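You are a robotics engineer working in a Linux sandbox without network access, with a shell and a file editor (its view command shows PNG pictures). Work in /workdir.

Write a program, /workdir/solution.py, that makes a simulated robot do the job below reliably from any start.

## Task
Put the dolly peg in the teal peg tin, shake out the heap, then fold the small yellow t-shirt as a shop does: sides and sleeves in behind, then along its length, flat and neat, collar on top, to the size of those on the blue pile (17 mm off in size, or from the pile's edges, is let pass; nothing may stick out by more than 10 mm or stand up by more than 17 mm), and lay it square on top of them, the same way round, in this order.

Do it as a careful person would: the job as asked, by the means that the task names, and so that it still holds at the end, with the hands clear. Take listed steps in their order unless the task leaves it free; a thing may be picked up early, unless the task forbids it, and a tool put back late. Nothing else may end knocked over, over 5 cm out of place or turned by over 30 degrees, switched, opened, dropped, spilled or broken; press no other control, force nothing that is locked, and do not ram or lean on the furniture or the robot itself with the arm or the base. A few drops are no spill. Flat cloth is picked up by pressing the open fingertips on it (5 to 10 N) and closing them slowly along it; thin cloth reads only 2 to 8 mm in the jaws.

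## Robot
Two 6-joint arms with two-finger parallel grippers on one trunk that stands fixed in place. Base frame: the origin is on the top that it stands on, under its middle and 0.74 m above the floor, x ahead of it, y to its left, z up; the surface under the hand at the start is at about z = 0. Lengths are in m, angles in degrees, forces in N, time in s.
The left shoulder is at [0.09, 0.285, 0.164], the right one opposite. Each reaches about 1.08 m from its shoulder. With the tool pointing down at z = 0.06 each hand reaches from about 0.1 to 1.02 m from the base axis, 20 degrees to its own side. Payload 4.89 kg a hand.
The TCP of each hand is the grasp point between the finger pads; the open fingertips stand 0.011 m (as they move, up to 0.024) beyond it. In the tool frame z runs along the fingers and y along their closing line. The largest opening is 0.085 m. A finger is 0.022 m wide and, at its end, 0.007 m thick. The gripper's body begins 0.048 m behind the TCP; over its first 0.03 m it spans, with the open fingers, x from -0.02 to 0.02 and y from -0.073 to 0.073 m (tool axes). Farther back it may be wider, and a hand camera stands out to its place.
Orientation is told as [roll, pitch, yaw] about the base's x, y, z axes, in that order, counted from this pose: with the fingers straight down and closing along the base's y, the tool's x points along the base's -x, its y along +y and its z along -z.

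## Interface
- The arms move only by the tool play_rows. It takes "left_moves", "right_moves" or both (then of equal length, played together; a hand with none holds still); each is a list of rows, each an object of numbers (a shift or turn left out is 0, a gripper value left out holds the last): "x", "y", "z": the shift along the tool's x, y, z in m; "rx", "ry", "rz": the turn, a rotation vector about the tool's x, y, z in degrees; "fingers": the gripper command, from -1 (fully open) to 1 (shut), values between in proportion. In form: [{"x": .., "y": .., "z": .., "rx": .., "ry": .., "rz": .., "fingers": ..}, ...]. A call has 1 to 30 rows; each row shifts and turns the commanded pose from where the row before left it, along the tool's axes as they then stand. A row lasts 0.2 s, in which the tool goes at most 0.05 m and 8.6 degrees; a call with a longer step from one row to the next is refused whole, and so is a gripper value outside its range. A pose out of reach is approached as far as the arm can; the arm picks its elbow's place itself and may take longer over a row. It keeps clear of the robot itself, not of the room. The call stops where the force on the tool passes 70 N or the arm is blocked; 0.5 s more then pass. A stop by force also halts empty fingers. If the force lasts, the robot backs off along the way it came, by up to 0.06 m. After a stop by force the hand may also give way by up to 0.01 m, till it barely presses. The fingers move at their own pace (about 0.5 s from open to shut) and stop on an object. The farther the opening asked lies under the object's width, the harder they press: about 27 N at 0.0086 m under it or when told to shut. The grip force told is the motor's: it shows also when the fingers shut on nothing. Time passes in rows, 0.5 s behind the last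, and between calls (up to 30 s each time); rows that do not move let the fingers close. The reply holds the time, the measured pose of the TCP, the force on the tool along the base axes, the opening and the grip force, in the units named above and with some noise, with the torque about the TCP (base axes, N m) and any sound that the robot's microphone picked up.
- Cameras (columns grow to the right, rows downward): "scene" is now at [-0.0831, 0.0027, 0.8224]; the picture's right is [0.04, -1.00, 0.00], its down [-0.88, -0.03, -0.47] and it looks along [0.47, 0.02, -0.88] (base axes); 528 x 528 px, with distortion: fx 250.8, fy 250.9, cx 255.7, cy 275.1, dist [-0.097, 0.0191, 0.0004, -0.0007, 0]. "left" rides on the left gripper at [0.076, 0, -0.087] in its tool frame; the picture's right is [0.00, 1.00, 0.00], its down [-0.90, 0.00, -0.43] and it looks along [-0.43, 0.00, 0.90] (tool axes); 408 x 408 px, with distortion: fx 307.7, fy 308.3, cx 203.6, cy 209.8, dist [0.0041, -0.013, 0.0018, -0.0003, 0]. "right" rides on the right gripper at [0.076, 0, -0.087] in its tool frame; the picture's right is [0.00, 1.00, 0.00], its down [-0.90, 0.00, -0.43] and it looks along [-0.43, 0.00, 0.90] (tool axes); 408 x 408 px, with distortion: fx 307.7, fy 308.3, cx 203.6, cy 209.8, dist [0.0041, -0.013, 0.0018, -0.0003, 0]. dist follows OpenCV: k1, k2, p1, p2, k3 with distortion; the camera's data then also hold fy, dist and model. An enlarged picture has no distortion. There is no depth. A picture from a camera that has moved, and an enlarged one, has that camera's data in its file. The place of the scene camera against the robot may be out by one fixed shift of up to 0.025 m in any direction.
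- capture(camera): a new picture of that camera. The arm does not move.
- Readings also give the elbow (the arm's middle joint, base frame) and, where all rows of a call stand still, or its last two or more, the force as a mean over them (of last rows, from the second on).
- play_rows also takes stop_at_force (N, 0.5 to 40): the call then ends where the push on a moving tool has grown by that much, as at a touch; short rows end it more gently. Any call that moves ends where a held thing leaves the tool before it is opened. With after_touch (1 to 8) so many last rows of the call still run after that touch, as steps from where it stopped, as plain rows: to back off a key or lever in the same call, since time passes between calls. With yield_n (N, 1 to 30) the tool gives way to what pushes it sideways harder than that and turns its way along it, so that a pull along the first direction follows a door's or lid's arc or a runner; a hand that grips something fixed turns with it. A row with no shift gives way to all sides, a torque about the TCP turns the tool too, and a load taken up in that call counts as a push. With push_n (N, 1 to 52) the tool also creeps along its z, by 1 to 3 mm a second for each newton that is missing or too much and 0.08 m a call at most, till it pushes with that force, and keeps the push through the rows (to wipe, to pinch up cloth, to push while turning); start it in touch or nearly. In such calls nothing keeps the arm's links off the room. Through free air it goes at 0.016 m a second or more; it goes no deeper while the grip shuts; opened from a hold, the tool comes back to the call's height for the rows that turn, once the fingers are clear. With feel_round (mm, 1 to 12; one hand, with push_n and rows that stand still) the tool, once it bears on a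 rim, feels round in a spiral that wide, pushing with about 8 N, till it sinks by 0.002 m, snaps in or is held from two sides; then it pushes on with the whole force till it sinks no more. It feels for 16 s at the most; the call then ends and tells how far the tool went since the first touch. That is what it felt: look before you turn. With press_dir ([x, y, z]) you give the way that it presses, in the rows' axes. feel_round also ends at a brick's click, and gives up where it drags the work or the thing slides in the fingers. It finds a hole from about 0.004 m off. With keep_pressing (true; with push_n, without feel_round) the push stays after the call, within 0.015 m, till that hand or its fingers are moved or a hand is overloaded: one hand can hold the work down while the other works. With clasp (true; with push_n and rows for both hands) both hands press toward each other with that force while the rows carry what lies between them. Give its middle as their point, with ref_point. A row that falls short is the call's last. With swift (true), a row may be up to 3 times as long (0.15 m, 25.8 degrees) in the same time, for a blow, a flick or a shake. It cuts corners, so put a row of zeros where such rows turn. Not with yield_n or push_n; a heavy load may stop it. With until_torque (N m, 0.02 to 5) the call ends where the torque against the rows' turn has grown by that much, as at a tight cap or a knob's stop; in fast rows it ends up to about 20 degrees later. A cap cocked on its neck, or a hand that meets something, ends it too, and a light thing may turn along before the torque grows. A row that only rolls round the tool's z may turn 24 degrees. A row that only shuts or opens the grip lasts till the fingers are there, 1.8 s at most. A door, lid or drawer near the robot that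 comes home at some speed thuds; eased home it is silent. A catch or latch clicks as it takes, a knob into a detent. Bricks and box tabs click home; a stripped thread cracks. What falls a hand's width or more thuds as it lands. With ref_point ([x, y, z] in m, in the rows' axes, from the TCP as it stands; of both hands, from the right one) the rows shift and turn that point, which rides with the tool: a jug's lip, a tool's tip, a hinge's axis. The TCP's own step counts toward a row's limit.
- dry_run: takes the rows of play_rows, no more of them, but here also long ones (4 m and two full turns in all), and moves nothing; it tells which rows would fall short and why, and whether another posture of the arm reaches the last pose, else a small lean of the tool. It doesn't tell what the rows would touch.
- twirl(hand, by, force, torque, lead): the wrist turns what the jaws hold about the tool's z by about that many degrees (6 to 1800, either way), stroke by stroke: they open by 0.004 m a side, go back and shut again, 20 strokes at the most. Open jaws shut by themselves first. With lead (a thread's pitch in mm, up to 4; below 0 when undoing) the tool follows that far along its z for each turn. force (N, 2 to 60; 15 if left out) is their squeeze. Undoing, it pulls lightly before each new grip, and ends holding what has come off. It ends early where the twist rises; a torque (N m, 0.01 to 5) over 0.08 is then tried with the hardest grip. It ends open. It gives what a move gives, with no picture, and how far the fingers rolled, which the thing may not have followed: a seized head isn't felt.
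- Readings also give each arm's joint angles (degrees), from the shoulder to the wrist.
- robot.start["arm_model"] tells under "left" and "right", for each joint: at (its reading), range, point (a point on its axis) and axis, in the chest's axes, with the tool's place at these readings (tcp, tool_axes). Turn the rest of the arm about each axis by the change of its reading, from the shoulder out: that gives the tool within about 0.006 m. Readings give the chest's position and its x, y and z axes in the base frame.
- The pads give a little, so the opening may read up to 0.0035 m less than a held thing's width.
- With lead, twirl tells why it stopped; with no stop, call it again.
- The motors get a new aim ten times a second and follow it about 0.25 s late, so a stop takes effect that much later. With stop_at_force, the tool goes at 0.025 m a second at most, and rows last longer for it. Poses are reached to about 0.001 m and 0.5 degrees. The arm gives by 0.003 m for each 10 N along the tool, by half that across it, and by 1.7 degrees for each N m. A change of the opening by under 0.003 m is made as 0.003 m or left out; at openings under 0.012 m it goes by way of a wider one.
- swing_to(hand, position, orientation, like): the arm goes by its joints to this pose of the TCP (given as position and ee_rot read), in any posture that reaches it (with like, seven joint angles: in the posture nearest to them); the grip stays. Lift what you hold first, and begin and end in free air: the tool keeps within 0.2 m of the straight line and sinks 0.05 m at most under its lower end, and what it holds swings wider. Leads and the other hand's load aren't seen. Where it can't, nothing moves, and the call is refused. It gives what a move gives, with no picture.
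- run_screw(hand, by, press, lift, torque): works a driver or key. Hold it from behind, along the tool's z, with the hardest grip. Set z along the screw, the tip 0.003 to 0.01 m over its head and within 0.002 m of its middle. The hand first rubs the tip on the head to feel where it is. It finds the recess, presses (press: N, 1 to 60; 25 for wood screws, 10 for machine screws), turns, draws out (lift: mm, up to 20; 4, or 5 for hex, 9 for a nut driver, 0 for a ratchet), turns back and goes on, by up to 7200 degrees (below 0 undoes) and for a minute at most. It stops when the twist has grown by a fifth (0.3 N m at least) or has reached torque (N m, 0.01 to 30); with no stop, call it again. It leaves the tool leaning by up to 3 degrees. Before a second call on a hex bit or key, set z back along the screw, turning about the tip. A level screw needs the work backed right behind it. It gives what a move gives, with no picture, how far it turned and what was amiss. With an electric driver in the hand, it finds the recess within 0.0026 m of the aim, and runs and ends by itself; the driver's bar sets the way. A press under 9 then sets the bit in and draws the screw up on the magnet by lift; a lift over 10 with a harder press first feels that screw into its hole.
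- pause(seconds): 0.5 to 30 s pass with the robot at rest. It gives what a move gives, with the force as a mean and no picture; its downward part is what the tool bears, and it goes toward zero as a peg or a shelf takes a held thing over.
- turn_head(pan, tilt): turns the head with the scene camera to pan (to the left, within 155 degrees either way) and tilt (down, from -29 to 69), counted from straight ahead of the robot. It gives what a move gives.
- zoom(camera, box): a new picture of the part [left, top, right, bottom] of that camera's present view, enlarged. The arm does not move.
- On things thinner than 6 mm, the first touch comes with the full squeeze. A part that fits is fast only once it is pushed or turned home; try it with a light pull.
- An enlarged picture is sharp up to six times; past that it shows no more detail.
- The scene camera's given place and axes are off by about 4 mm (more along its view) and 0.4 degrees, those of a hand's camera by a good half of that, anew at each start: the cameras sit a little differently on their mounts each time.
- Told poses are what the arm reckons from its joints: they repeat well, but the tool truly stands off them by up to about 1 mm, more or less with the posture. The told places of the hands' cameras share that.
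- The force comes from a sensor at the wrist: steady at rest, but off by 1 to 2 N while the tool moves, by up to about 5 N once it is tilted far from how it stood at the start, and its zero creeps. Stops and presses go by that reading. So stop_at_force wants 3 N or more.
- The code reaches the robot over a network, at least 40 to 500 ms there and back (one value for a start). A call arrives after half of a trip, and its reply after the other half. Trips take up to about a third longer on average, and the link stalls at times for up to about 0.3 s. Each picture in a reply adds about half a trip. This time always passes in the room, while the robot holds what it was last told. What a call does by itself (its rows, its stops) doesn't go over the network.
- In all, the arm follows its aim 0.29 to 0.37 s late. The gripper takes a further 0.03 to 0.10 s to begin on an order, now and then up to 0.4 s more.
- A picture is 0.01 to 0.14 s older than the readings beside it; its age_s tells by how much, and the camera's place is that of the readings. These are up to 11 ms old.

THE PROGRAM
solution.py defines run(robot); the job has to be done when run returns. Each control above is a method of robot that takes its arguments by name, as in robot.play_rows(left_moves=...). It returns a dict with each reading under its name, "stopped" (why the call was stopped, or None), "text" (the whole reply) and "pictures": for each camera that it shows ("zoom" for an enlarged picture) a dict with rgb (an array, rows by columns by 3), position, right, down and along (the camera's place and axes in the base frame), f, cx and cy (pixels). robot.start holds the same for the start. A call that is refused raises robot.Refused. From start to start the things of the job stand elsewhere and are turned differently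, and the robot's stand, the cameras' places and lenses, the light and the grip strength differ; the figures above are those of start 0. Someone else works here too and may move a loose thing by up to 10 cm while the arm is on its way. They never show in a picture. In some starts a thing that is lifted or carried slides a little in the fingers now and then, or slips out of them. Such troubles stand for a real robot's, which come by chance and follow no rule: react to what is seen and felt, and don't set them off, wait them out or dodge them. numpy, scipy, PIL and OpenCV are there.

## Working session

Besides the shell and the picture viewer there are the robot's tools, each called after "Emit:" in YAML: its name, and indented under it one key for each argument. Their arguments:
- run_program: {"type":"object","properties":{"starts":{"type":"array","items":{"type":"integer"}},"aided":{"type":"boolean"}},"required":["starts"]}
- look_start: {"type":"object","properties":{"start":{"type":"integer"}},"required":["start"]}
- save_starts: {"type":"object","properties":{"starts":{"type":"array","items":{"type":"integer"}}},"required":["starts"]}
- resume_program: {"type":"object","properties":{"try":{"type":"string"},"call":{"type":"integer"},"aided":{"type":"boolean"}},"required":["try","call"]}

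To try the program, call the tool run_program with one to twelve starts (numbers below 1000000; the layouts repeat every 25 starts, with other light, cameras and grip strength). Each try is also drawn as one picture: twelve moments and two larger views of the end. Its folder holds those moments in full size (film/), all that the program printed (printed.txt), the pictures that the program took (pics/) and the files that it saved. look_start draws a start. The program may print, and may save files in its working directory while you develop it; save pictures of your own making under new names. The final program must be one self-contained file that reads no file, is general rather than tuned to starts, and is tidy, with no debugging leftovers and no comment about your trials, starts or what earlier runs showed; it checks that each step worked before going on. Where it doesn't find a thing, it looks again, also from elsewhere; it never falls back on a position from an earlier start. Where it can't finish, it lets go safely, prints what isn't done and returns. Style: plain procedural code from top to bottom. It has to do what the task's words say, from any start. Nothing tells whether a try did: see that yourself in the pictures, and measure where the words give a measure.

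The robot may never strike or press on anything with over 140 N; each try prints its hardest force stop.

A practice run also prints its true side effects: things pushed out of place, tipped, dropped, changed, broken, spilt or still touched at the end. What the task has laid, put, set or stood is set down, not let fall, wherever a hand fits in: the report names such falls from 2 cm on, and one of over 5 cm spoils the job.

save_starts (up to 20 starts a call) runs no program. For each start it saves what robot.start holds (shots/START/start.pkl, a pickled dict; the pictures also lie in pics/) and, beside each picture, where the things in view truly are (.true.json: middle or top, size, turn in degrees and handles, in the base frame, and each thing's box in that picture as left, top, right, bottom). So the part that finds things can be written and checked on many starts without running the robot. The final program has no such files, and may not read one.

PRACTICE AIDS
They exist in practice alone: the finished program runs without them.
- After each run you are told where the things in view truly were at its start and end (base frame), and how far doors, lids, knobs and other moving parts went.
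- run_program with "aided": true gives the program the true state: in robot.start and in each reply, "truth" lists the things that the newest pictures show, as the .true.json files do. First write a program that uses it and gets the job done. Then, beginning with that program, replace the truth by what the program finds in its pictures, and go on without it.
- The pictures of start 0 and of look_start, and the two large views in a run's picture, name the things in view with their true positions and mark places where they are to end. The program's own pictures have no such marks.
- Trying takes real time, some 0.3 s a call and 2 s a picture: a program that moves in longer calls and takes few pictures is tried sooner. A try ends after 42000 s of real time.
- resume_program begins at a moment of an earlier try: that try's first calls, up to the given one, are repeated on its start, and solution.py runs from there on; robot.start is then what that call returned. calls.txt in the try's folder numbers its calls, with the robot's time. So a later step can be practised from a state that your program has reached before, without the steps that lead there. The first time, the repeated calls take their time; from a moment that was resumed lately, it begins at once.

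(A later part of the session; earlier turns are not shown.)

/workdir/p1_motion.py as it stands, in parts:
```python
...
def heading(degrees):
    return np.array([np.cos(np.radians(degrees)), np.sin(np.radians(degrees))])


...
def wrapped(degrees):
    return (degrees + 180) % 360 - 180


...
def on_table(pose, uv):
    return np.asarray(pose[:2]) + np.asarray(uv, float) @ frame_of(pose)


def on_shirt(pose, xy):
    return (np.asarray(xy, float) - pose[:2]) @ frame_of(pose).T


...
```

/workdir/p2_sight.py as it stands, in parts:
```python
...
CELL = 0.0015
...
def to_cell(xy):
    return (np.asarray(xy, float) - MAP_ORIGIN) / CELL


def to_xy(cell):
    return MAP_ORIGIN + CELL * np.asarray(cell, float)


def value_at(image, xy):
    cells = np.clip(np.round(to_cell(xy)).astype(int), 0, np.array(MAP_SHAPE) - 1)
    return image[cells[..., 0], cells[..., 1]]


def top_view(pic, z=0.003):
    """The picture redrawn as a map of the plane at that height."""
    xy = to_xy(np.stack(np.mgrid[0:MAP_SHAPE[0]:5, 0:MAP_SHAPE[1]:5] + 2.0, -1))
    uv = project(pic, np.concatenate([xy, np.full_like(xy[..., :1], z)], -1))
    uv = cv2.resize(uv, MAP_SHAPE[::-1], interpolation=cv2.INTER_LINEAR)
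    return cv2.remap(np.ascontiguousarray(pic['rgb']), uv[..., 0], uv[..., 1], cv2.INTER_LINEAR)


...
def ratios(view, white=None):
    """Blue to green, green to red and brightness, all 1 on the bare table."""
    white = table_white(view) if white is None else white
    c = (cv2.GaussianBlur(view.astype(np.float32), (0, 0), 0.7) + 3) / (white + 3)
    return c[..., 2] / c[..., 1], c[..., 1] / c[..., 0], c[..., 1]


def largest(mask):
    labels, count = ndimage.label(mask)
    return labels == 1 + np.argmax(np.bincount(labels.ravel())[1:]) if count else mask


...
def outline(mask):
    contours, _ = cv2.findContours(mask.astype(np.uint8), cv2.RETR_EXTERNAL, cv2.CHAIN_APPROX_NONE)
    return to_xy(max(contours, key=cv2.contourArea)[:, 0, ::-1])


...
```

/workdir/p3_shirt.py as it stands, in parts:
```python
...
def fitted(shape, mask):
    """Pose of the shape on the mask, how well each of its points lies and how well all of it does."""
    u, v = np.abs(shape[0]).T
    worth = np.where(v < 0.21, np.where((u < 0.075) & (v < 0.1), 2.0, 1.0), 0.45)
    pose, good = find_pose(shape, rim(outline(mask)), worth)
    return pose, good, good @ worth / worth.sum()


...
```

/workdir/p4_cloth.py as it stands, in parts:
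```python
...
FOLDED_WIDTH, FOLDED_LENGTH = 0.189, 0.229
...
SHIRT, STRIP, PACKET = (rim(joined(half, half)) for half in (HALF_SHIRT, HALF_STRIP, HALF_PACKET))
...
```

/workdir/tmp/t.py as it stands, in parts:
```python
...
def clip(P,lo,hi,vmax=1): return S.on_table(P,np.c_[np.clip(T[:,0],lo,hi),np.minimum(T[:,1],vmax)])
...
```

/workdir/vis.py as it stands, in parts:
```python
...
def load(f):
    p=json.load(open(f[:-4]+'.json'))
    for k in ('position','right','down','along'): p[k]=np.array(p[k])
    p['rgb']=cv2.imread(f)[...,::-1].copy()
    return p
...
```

View /workdir/tmp/a.png

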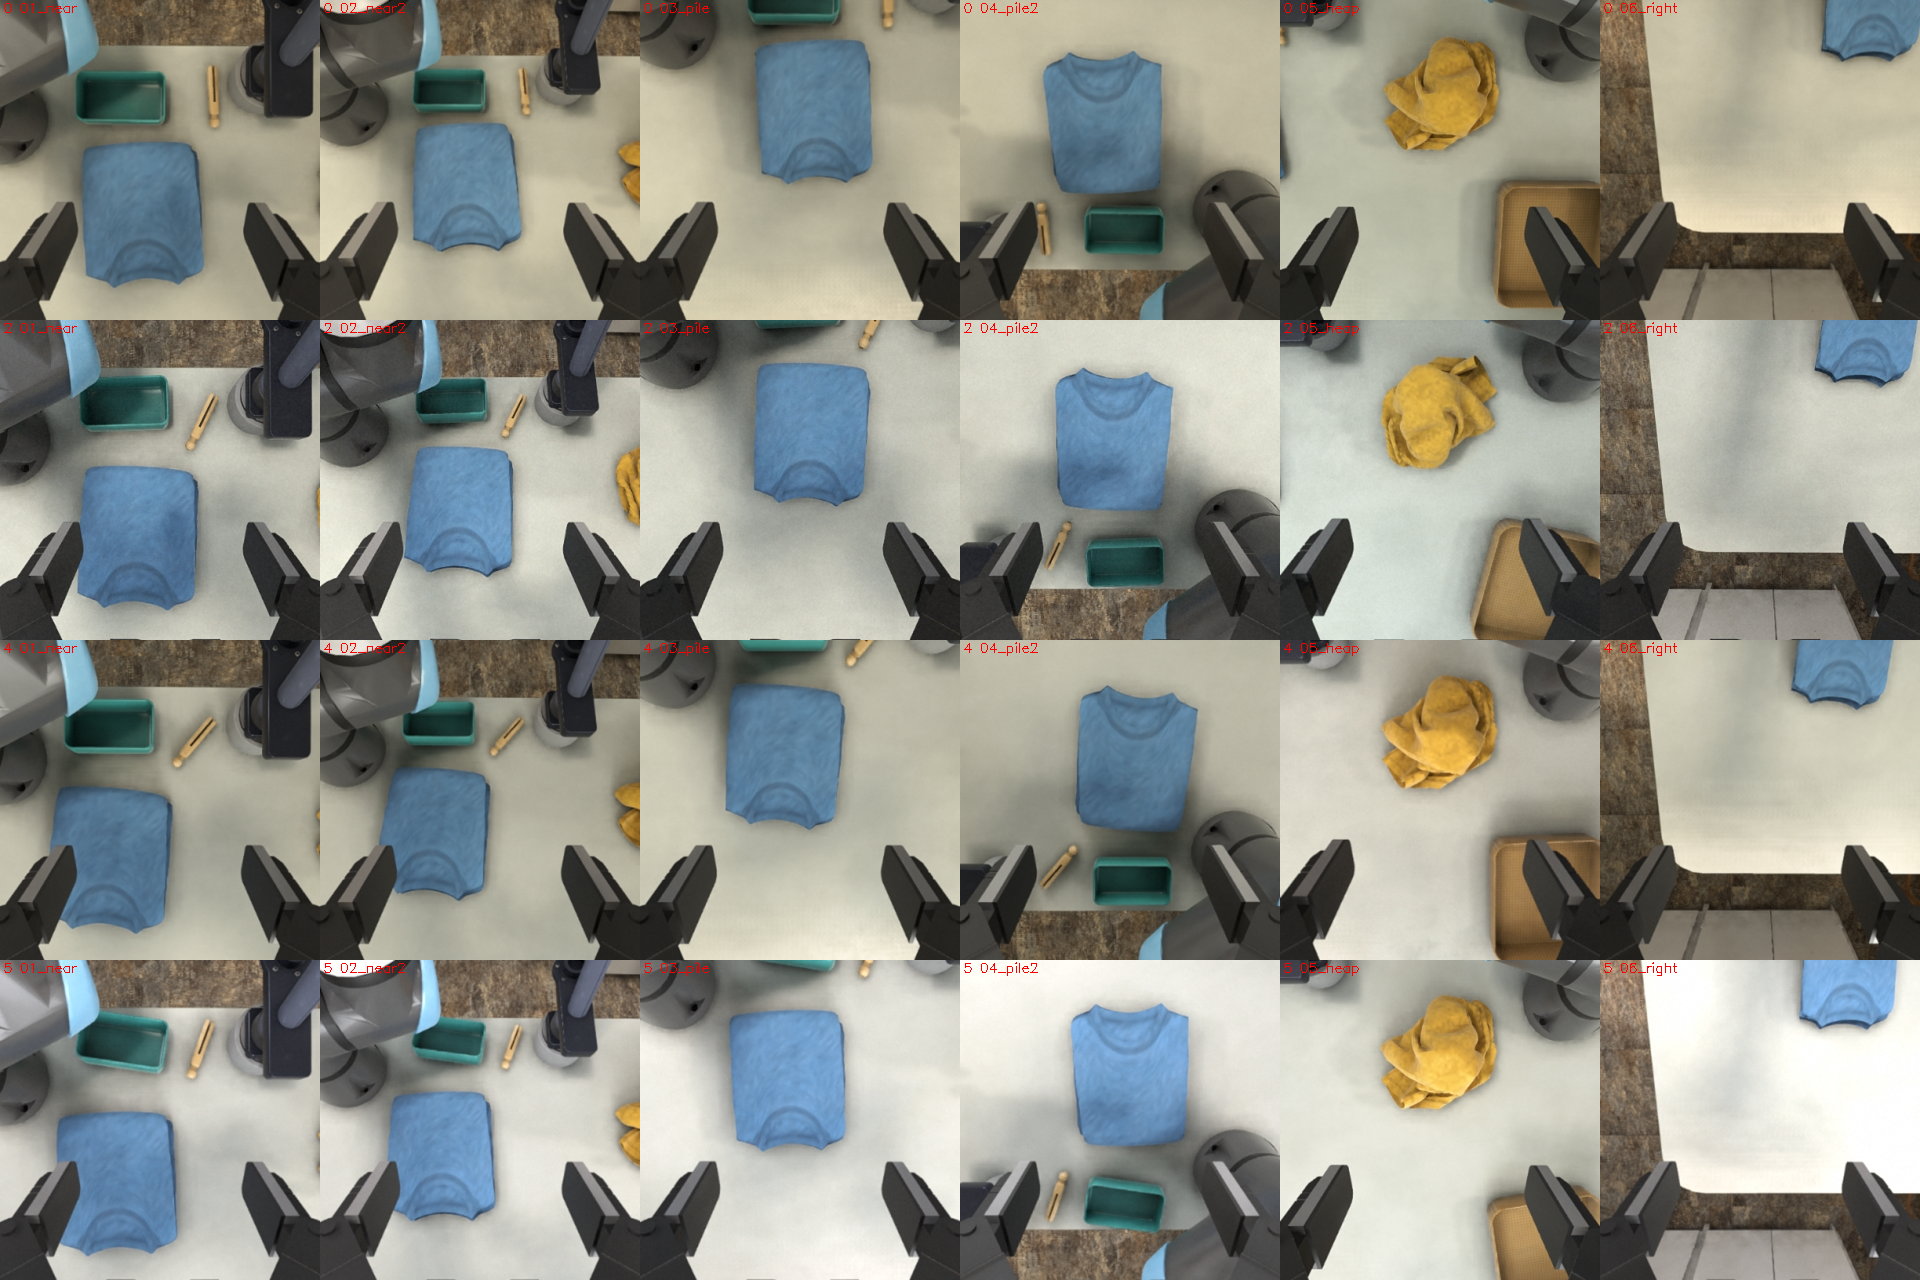

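```bash
cd /workdir && cat > tmp/f.py <<'EOF'
import pickle,glob,sys
import numpy as np
src=''.join(open(f).read() for f in ('p1_motion.py','p2_sight.py','p4_cloth.py'))
exec(src)
def say(*a): pass
num=lambda d:int(d.split('start')[-1].split('_')[0])
rows=[]
for d in sorted(glob.glob('runs/022_*'),key=num):
    D=pickle.load(open(glob.glob(d+'/d01*')[0],'rb'))
    if num(d)==0:
        for t in D['truth']: print(t)
    v=top_view(D['pic'],0.008); bg,gr,li=ratios(v)
    out=[]
    for t in D['truth']:
        if 'dolly' in t['name'] or 'tin' in t['name']:
            c=np.array(t['centre'][:2]); a=heading(t['yaw'])
            pts=c+np.outer([0.02,0.03,0.04] if 'dolly' in t['name'] else [-.03,0,.03],a)
            out.append((t['name'][:9],value_at(bg,pts).round(2),value_at(gr,pts).round(2),value_at(li,pts).round(2)))
    print(num(d),out)
    crop=lambda im:im[20:200,250:500]
    rows.append(np.hstack([crop(v),np.dstack([np.clip(crop(bg)*128,0,255)]*3).astype(np.uint8),np.dstack([np.clip((crop(gr)-.5)*200,0,255)]*3).astype(np.uint8)]))
im=np.hstack([np.vstack(rows[:6]),np.vstack(rows[6:])])
cv2.imwrite('tmp/a.png',im[...,::-1])
EOF
python3 tmp/f.py
```

```text
{'name': 'dolly peg', 'centre': [0.024, -0.074, 0.008], 'size': [0.099, 0.016, 0.016], 'yaw': 3.0, 'tilt': 0, 'foot_top_z': [0.0, 0.016]}
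{'name': 'tin', 'top': [0.031, -0.22, 0.004], 'size': [0.129, 0.069], 'yaw': -91.0}
{'name': 'small yellow t-shirt', 'centre': [0.165, 0.209, 0.033], 'corners': [[0.072, 0.27, 0.01], [0.149, 0.099, 0.008], [0.251, 0.136, 0.028], [0.184, 0.298, 0.007]], 'top_z': 0.111, 'own_corners': [[0.097, 0.209, 0.001], [0.156, 0.211, 0.001], [0.199, 0.11, 0.001], [0.11, 0.287, 0.001]], 'lies_open': 0.19, 'neck': [0.254, 0.203, 0.008]}
{'name': 'folded blue t-shirt', 'centre': [0.211, -0.188, 0.031], 'size': [0.189, 0.229, 0.021], 'yaw': -87.0, 'tilt': 0, 'foot_top_z': [0.021, 0.042]}
{'name': 'ironing basket', 'centre': [0.435, 0.408, 0.023], 'size': [0.245, 0.205, 0.045], 'yaw': -1.0, 'tilt': 0, 'foot_top_z': [0.0, 0.045]}
{'name': 'folded blue t-shirt', 'centre': [0.222, -0.183, 0.01], 'size': [0.189, 0.229, 0.021], 'yaw': -90.0, 'tilt': 0, 'foot_top_z': [-0.002, 0.022]}
{'name': 'teal peg tin', 'centre': [0.031, -0.22, 0.02], 'size': [0.135, 0.075, 0.04], 'yaw': -91.0, 'tilt': 0, 'foot_top_z': [0.0, 0.04]}Traceback (most recent call last):
  File "/workdir/tmp/f.py", line 16, in <module>
    c=np.array(t['centre'][:2]); a=heading(t['yaw'])
               ~^^^^^^^^^^
KeyError: 'centre'
```

View /workdir/tmp/a.png

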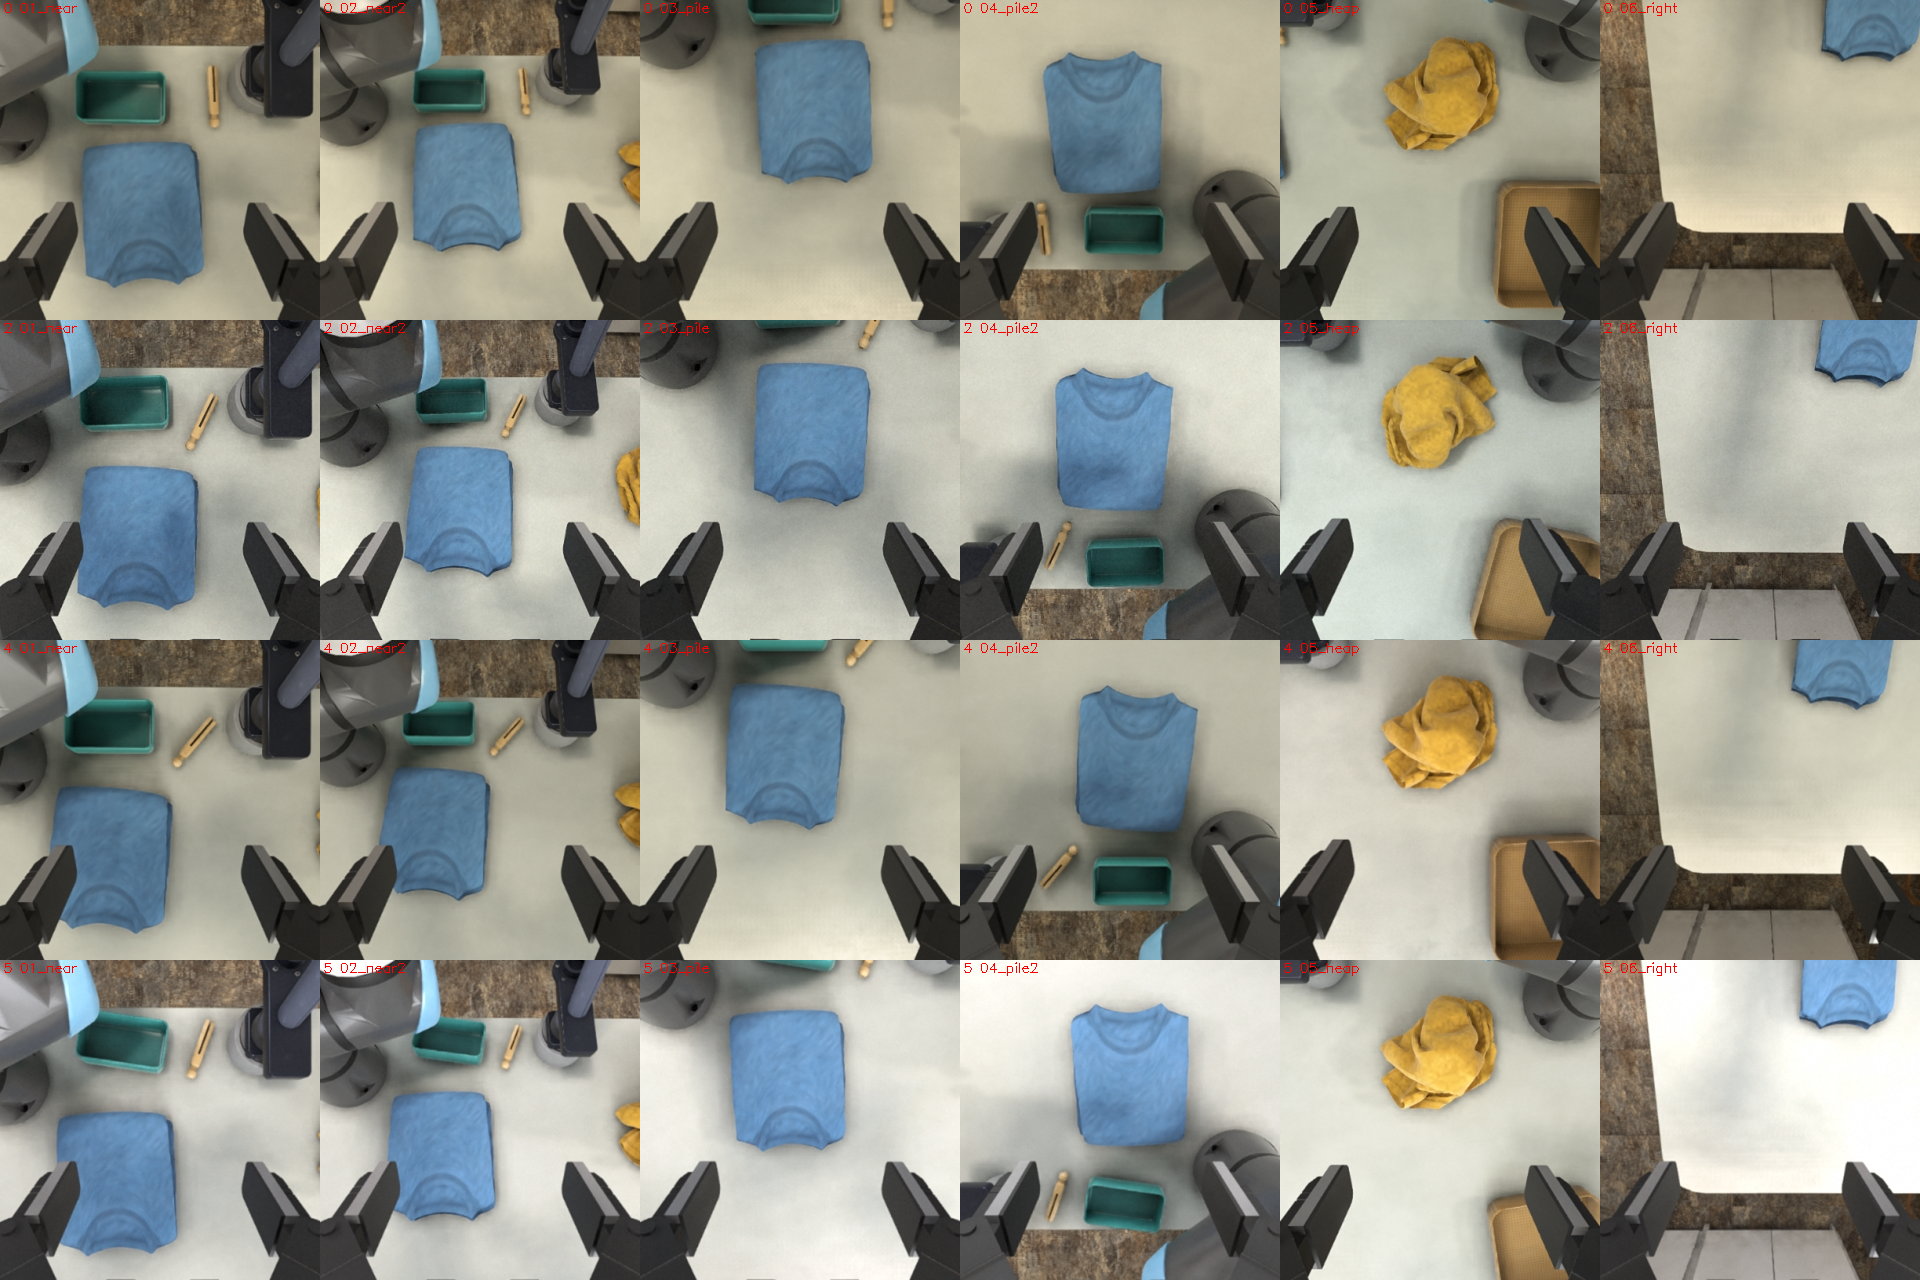

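```bash
cd /workdir && cat > p5_peg.py <<'EOF'


# ---------------------------------------------------------------- the peg

PEG_LENGTH, PEG_WIDTH = 0.099, 0.016
TIN_LENGTH, TIN_WIDTH, TIN_HEIGHT = 0.135, 0.075, 0.04


def patches(mask, least):
    """Middle, direction, length, width and area of each patch of the mask."""
    labels, count = ndimage.label(mask)
    found = []
    for label in 1 + np.nonzero(np.bincount(labels.ravel())[1:] * CELL ** 2 > least)[0]:
        points = to_xy(np.argwhere(labels == label))
        middle, size, angle = cv2.minAreaRect(points.astype(np.float32))
        angle += 90 * (size[1] > size[0])
        found.append((np.array(middle), (angle + 90) % 180 - 90, max(size) + CELL, min(size) + CELL, len(points) * CELL ** 2))
    return found


def find_peg(pic, z=PEG_WIDTH / 2):
    bg, gr, light = ratios(top_view(pic, z))
    wood = (bg < 0.87) & (bg > 0.5) & (gr < 0.95) & (light > 0.5)
    wood = ndimage.binary_closing(ndimage.binary_opening(wood), iterations=2)
    found = [(abs(length - PEG_LENGTH) + abs(width - PEG_WIDTH), middle, angle) for middle, angle, length, width, size in patches(wood, 0.0007)
             if size > 0.6 * length * width and abs(length - PEG_LENGTH) < 0.016 and abs(width - PEG_WIDTH) < 0.008]
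    return min(found, key=lambda f: f[0])[1:] if found else None


def find_tin(pic):
    bg, gr, light = ratios(top_view(pic, TIN_HEIGHT / 2))
    teal = ndimage.binary_opening((gr > 1.4) & (bg < 1.12) & (bg > 0.75) & (light > 0.05), iterations=2)
    found = [(middle, angle) for middle, angle, length, width, _ in patches(ndimage.binary_closing(teal, iterations=3), 0.005)
             if abs(length - TIN_LENGTH) < 0.03 and abs(width - TIN_WIDTH) < 0.03]
    return found[0] if found else None
EOF
cat > tmp/f.py <<'EOF'
import pickle,glob,sys
import numpy as np
src=''.join(open(f).read() for f in ('p1_motion.py','p2_sight.py','p4_cloth.py','p5_peg.py'))
exec(src)
def say(*a): pass
num=lambda d:int(d.split('start')[-1].split('_')[0])
rows=[]
for d in sorted(glob.glob('runs/022_*'),key=num):
  for n in ('d01','d02'):
    D=pickle.load(open(glob.glob(d+'/'+n+'*')[0],'rb'))
    T={t['name']:t for t in D['truth']}
    p,t=find_peg(D['pic']),find_tin(D['pic'])
    err=lambda f,t:None if f is None else ((1000*(f[0]-t['centre'][:2])).round().tolist(),round((f[1]-t['yaw']+90)%180-90,1))
    print(num(d),n,'peg',err(p,T['dolly peg']),'tin',err(t,T['teal peg tin']))
    if n=='d02': continue
    v=top_view(D['pic'],0.008); bg,gr,li=ratios(v)
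    crop=lambda im:im[20:160,270:490]
    rows.append(np.hstack([crop(v),np.dstack([np.clip((crop(bg)-.4)*250,0,255)]*3).astype(np.uint8),np.dstack([np.clip((crop(gr)-.5)*200,0,255)]*3).astype(np.uint8)]))
im=np.hstack([np.vstack(rows[:6]),np.vstack(rows[6:])])
cv2.imwrite('tmp/a.png',im[...,::-1])
EOF
python3 tmp/f.py
```

```text
0 d01 peg ([-1.0, 1.0], -0.1) tin ([-4.0, -1.0], 1.0)
0 d02 peg ([-1.0, 1.0], -0.4) tin ([-6.0, -1.0], 1.0)
2 d01 peg ([1.0, -2.0], -0.6) tin ([-3.0, -2.0], -0.2)
2 d02 peg ([1.0, -2.0], -0.6) tin ([-2.0, -2.0], 0.6)
4 d01 peg ([-0.0, -1.0], -0.9) tin ([-4.0, -4.0], 0.0)
4 d02 peg ([-0.0, -1.0], -0.6) tin ([-3.0, -3.0], 0.0)
5 d01 peg ([3.0, -2.0], -0.6) tin ([-0.0, -5.0], -0.1)
5 d02 peg ([4.0, -3.0], -0.6) tin ([0.0, -6.0], -0.1)
8 d01 peg ([-2.0, -3.0], -0.7) tin ([-5.0, -5.0], 0.6)
8 d02 peg ([-2.0, -3.0], -0.5) tin ([-5.0, -5.0], 1.3)
10 d01 peg ([-2.0, -1.0], -0.6) tin ([-5.0, -7.0], -1.0)
10 d02 peg ([-3.0, -2.0], -0.6) tin ([-6.0, -7.0], 1.0)
13 d01 peg ([-0.0, -3.0], 0.4) tin ([-3.0, -5.0], 0.0)
13 d02 peg ([0.0, -3.0], 0.4) tin ([-2.0, -5.0], 0.7)
15 d01 peg ([-2.0, -2.0], -0.4) tin ([-5.0, -5.0], 0.3)
15 d02 peg ([-2.0, -1.0], -1.2) tin ([-4.0, -4.0], -0.5)
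17 d01 peg ([1.0, 1.0], -1.3) tin ([-5.0, -0.0], 0.0)
17 d02 peg ([1.0, 1.0], -1.0) tin ([-3.0, -0.0], 0.0)
19 d01 peg ([-1.0, 2.0], -0.2) tin ([-2.0, -4.0], 0.4)
19 d02 peg ([-2.0, 2.0], -1.0) tin ([-3.0, -3.0], 0.7)
21 d01 peg ([3.0, -2.0], 0.0) tin ([-2.0, -4.0], -0.5)
21 d02 peg ([2.0, -2.0], 0.0) tin ([-2.0, -4.0], 0.9)
23 d01 peg ([2.0, -0.0], -0.0) tin ([-1.0, -6.0], 1.3)
23 d02 peg ([3.0, -1.0], 0.4) tin ([0.0, -6.0], 1.3)
```

```bash
cd /workdir && cat > tmp/g.py <<'EOF'
import pickle,glob,sys
import numpy as np
src=''.join(open(f).read() for f in ('p1_motion.py','p2_sight.py','p4_cloth.py','p3_shirt.py','p5_peg.py'))
exec(src)
def say(*a): pass
num=lambda d:int(d.split('start')[-1].split('_')[0])
def pile_mask(view, k):
    bg, gr, light = ratios(view)
    blue = largest(ndimage.binary_opening((bg > 1.17) & (gr > 1.2), iterations=2))
    blue = ndimage.binary_fill_holes(blue)
    return largest(ndimage.binary_opening(ndimage.binary_fill_holes(blue & (light > k * np.median(light[blue]))), iterations=2))
rows=[]
for z,k in ((0.033,0),(0.033,0.75),(0.036,0.8)):
 E=[]
 for d in sorted(glob.glob('runs/022_*'),key=num):
  es=[]
  for n in ('d03','d04'):
    D=pickle.load(open(glob.glob(d+'/'+n+'*')[0],'rb'))
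    t=max([t for t in D['truth'] if 'blue' in t['name']],key=lambda t:t['centre'][2])
    true=np.r_[np.array(t['centre'][:2]) + FOLDED_LENGTH / 2 * heading(t['yaw'] + 90), t['yaw'] + 90]
    v=top_view(D['pic'],z); m=pile_mask(v,k)
    pose,good,score=fitted(PACKET,m)
    uv=on_shirt(true,outline(m))
    es.append(np.r_[1000*(on_table(pose,(0,0.1145))-t['centre'][:2]),wrapped(pose[2]-true[2]),score,1000*uv.min(0),1000*uv.max(0)])
    if k==0.75:
        im=v.copy()
        for p in on_table(true,PACKET[0])[::2]: im[tuple(np.round(to_cell(p)).astype(int))]=(255,0,0)
        for p in outline(m)[::3]: im[tuple(np.round(to_cell(p)).astype(int))]=(255,255,0)
        rows.append(cv2.resize(im[130:330,260:450],None,fx=1.6,fy=1.6))
  E.append(es)
 E=np.array(E)
 print(z,k); print(np.c_[E[:,0,:4],E[:,1,:4],E.mean(1)].round(1))
 print(E.mean((0,1)).round(1),E.mean(1).std(0).round(1))
im=np.vstack([np.hstack(rows[i:i+6]) for i in (0,6,12)])
cv2.imwrite('tmp/a.png',im[...,::-1])
EOF
python3 -c "
import numpy as np; np.set_printoptions(linewidth=200,suppress=True); exec(open('tmp/g.py').read())"
```

```text
0.033 0
[[ -0.5   2.8  -1.3   0.7  -2.    1.9  -1.3   0.7  -1.3   2.3  -1.3   0.7 -91.    7.   88.8 226.4]
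 [  0.6   2.8  -0.9   0.7  -1.3  -1.4  -0.5   0.7  -0.4   0.7  -0.7   0.7 -89.1   7.6  90.1 223.8]
 [ -0.9   1.4  -0.4   0.7  -6.6   5.4  -0.7   0.7  -3.8   3.4  -0.5   0.7 -91.4  10.6  87.7 228.5]
 [  2.4  -0.4  -0.7   0.7  -0.4   0.3  -0.9   0.7   1.   -0.1  -0.8   0.7 -87.8   5.5  90.8 222.8]
 [ -0.6   0.1  -0.2   0.8   0.5   0.6  -0.1   0.8  -0.    0.4  -0.1   0.8 -89.8   6.4  90.2 224.9]
 [ -1.4  -0.9  -0.4   0.8  -1.5   1.8  -0.5   0.8  -1.4   0.4  -0.5   0.8 -90.3   6.2  91.3 227.6]
 [ -0.1  -1.   -1.1   0.7   1.1   7.3  -1.1   0.7   0.5   3.1  -1.1   0.7 -91.    5.8  87.5 223.2]
 [ -1.7   1.   -0.5   0.8  -2.2   3.6  -0.4   0.8  -1.9   2.3  -0.4   0.8 -91.4   7.8  88.2 227.1]
 [  1.2   3.7  -1.5   0.7   2.6  -0.1  -1.5   0.7   1.9   1.8  -1.5   0.7 -89.5   3.9  89.4 222.7]
 [  1.3   2.    0.1   0.8   1.9   1.2   0.3   0.8   1.6   1.6   0.2   0.8 -92.7   3.8  90.3 225.2]
 [  1.5  -0.3  -1.1   0.7   0.    2.4  -1.8   0.7   0.7   1.1  -1.5   0.7 -87.8   5.8  89.2 221.8]
 [  3.2  -0.6   0.4   0.8  -0.5  -0.1  -0.    0.8   1.3  -0.4   0.2   0.8 -90.8   4.4  91.5 224.7]]
[ -0.2   1.4  -0.7   0.7 -90.2   6.2  89.6 224.9] [1.6 1.2 0.6 0.  1.4 1.8 1.3 2.1]
0.033 0.75
[[ -1.1   2.2  -1.    0.7  -3.    1.9  -1.3   0.7  -2.1   2.   -1.1   0.7 -91.    7.   88.8 226.2]
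 [  0.2   1.    1.1   0.7  -2.5  -1.4  -0.8   0.7  -1.1  -0.2   0.2   0.7 -89.1   7.6  90.1 223.8]
 [ -2.8   0.3  -0.2   0.7  -9.6   3.8   0.3   0.7  -6.2   2.    0.    0.7 -91.4  10.6  87.7 228.1]
 [  1.2  -1.3  -0.6   0.7  -2.4  -1.7  -0.2   0.7  -0.6  -1.5  -0.4   0.7 -87.8   5.5  90.8 222.5]
 [ -1.3  -0.9   0.3   0.7  -0.9  -0.9   0.8   0.7  -1.1  -0.9   0.6   0.7 -89.8   6.9  90.2 224.5]
 [ -2.1  -1.7  -0.1   0.8  -2.6   0.6  -0.3   0.7  -2.4  -0.5  -0.2   0.8 -90.3   6.2  91.3 226.8]
 [ -0.6  -2.1  -0.1   0.7   0.4   7.3  -1.1   0.7  -0.1   2.6  -0.6   0.7 -91.    6.5  87.5 223.2]
 [ -2.8  -0.4   0.2   0.8  -3.3   3.   -0.6   0.7  -3.    1.3  -0.2   0.7 -91.4   7.8  88.2 226.8]
 [  0.8   1.9  -0.3   0.7   1.5  -2.1  -0.7   0.7   1.1  -0.1  -0.5   0.7 -89.5   3.9  89.4 222.7]
 [  0.4   1.6   0.    0.8   2.4   0.4   0.6   0.8   1.4   1.    0.3   0.8 -92.7   3.8  90.3 223.5]
 [  0.8  -1.7  -0.2   0.7  -0.9   2.2  -2.2   0.7  -0.    0.3  -1.2   0.7 -87.8   6.5  89.2 221.8]
 [  2.6  -0.8   0.3   0.8  -1.5  -1.    0.5   0.8   0.5  -0.9   0.4   0.8 -90.8   4.4  91.5 224.7]]
[ -1.1   0.4  -0.2   0.7 -90.2   6.4  89.6 224.6] [2.  1.3 0.5 0.  1.4 1.8 1.3 1.9]
0.036 0.8
[[ -1.3   2.5  -1.6   0.7  -5.3   1.2  -1.2   0.7  -3.3   1.8  -1.4   0.7 -89.8   7.8  88.4 224.5]
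 [ -9.9  18.5 -90.5   0.6  -5.1  -2.7  -0.4   0.6  -7.5   7.9 -45.4   0.6 -87.8  16.8  89.3 223. ]
 [ -4.5  -0.7   0.8   0.7 -12.4   5.4  -0.2   0.7  -8.5   2.4   0.3   0.7 -91.2  11.3  86.8 225.7]
 [ -0.2  -3.8   1.3   0.7  -4.4  -3.3   0.6   0.7  -2.3  -3.6   1.    0.7 -87.3   6.2  89.6 221.2]
 [-12.1  17.  -91.    0.6  -3.2   0.1  -0.6   0.7  -7.6   8.5 -45.8   0.6 -89.6  13.8  89.5 224.1]
 [-13.4  16.4 -94.5   0.6  -4.9  -0.9   1.2   0.7  -9.1   7.8 -46.6   0.6 -89.7   7.6  90.2 224.4]
 [ -1.3  -2.5  -0.    0.7  -1.3   5.8  -0.3   0.7  -1.3   1.7  -0.1   0.7 -90.2   7.3  86.8 222.5]
 [ -3.8  -1.1   0.4   0.7  -5.    1.3   0.6   0.7  -4.4   0.1   0.5   0.7 -90.7   8.6  88.  224.7]
 [-12.3  19.9 -94.2   0.6   0.1  -1.5  -1.2   0.7  -6.1   9.2 -47.7   0.6 -89.2   5.7  88.9 221.3]
 [ -0.2   1.1   0.5   0.8  -0.    0.1   1.    0.7  -0.1   0.6   0.8   0.7 -92.    4.5  89.3 221.7]
 [ -9.2  16.7 -92.3   0.6  -3.5   1.   -1.7   0.6  -6.3   8.8 -47.    0.6 -87.   15.5  88.5 221.8]
 [  1.8  -2.3   1.3   0.7  -3.4  -0.6   0.3   0.7  -0.8  -1.5   0.8   0.7 -89.4   5.7  90.6 223.1]]
[ -4.8   3.7 -19.2   0.7 -89.5   9.2  88.8 223.2] [ 3.   4.3 23.1  0.   1.4  3.9  1.2  1.5]
```

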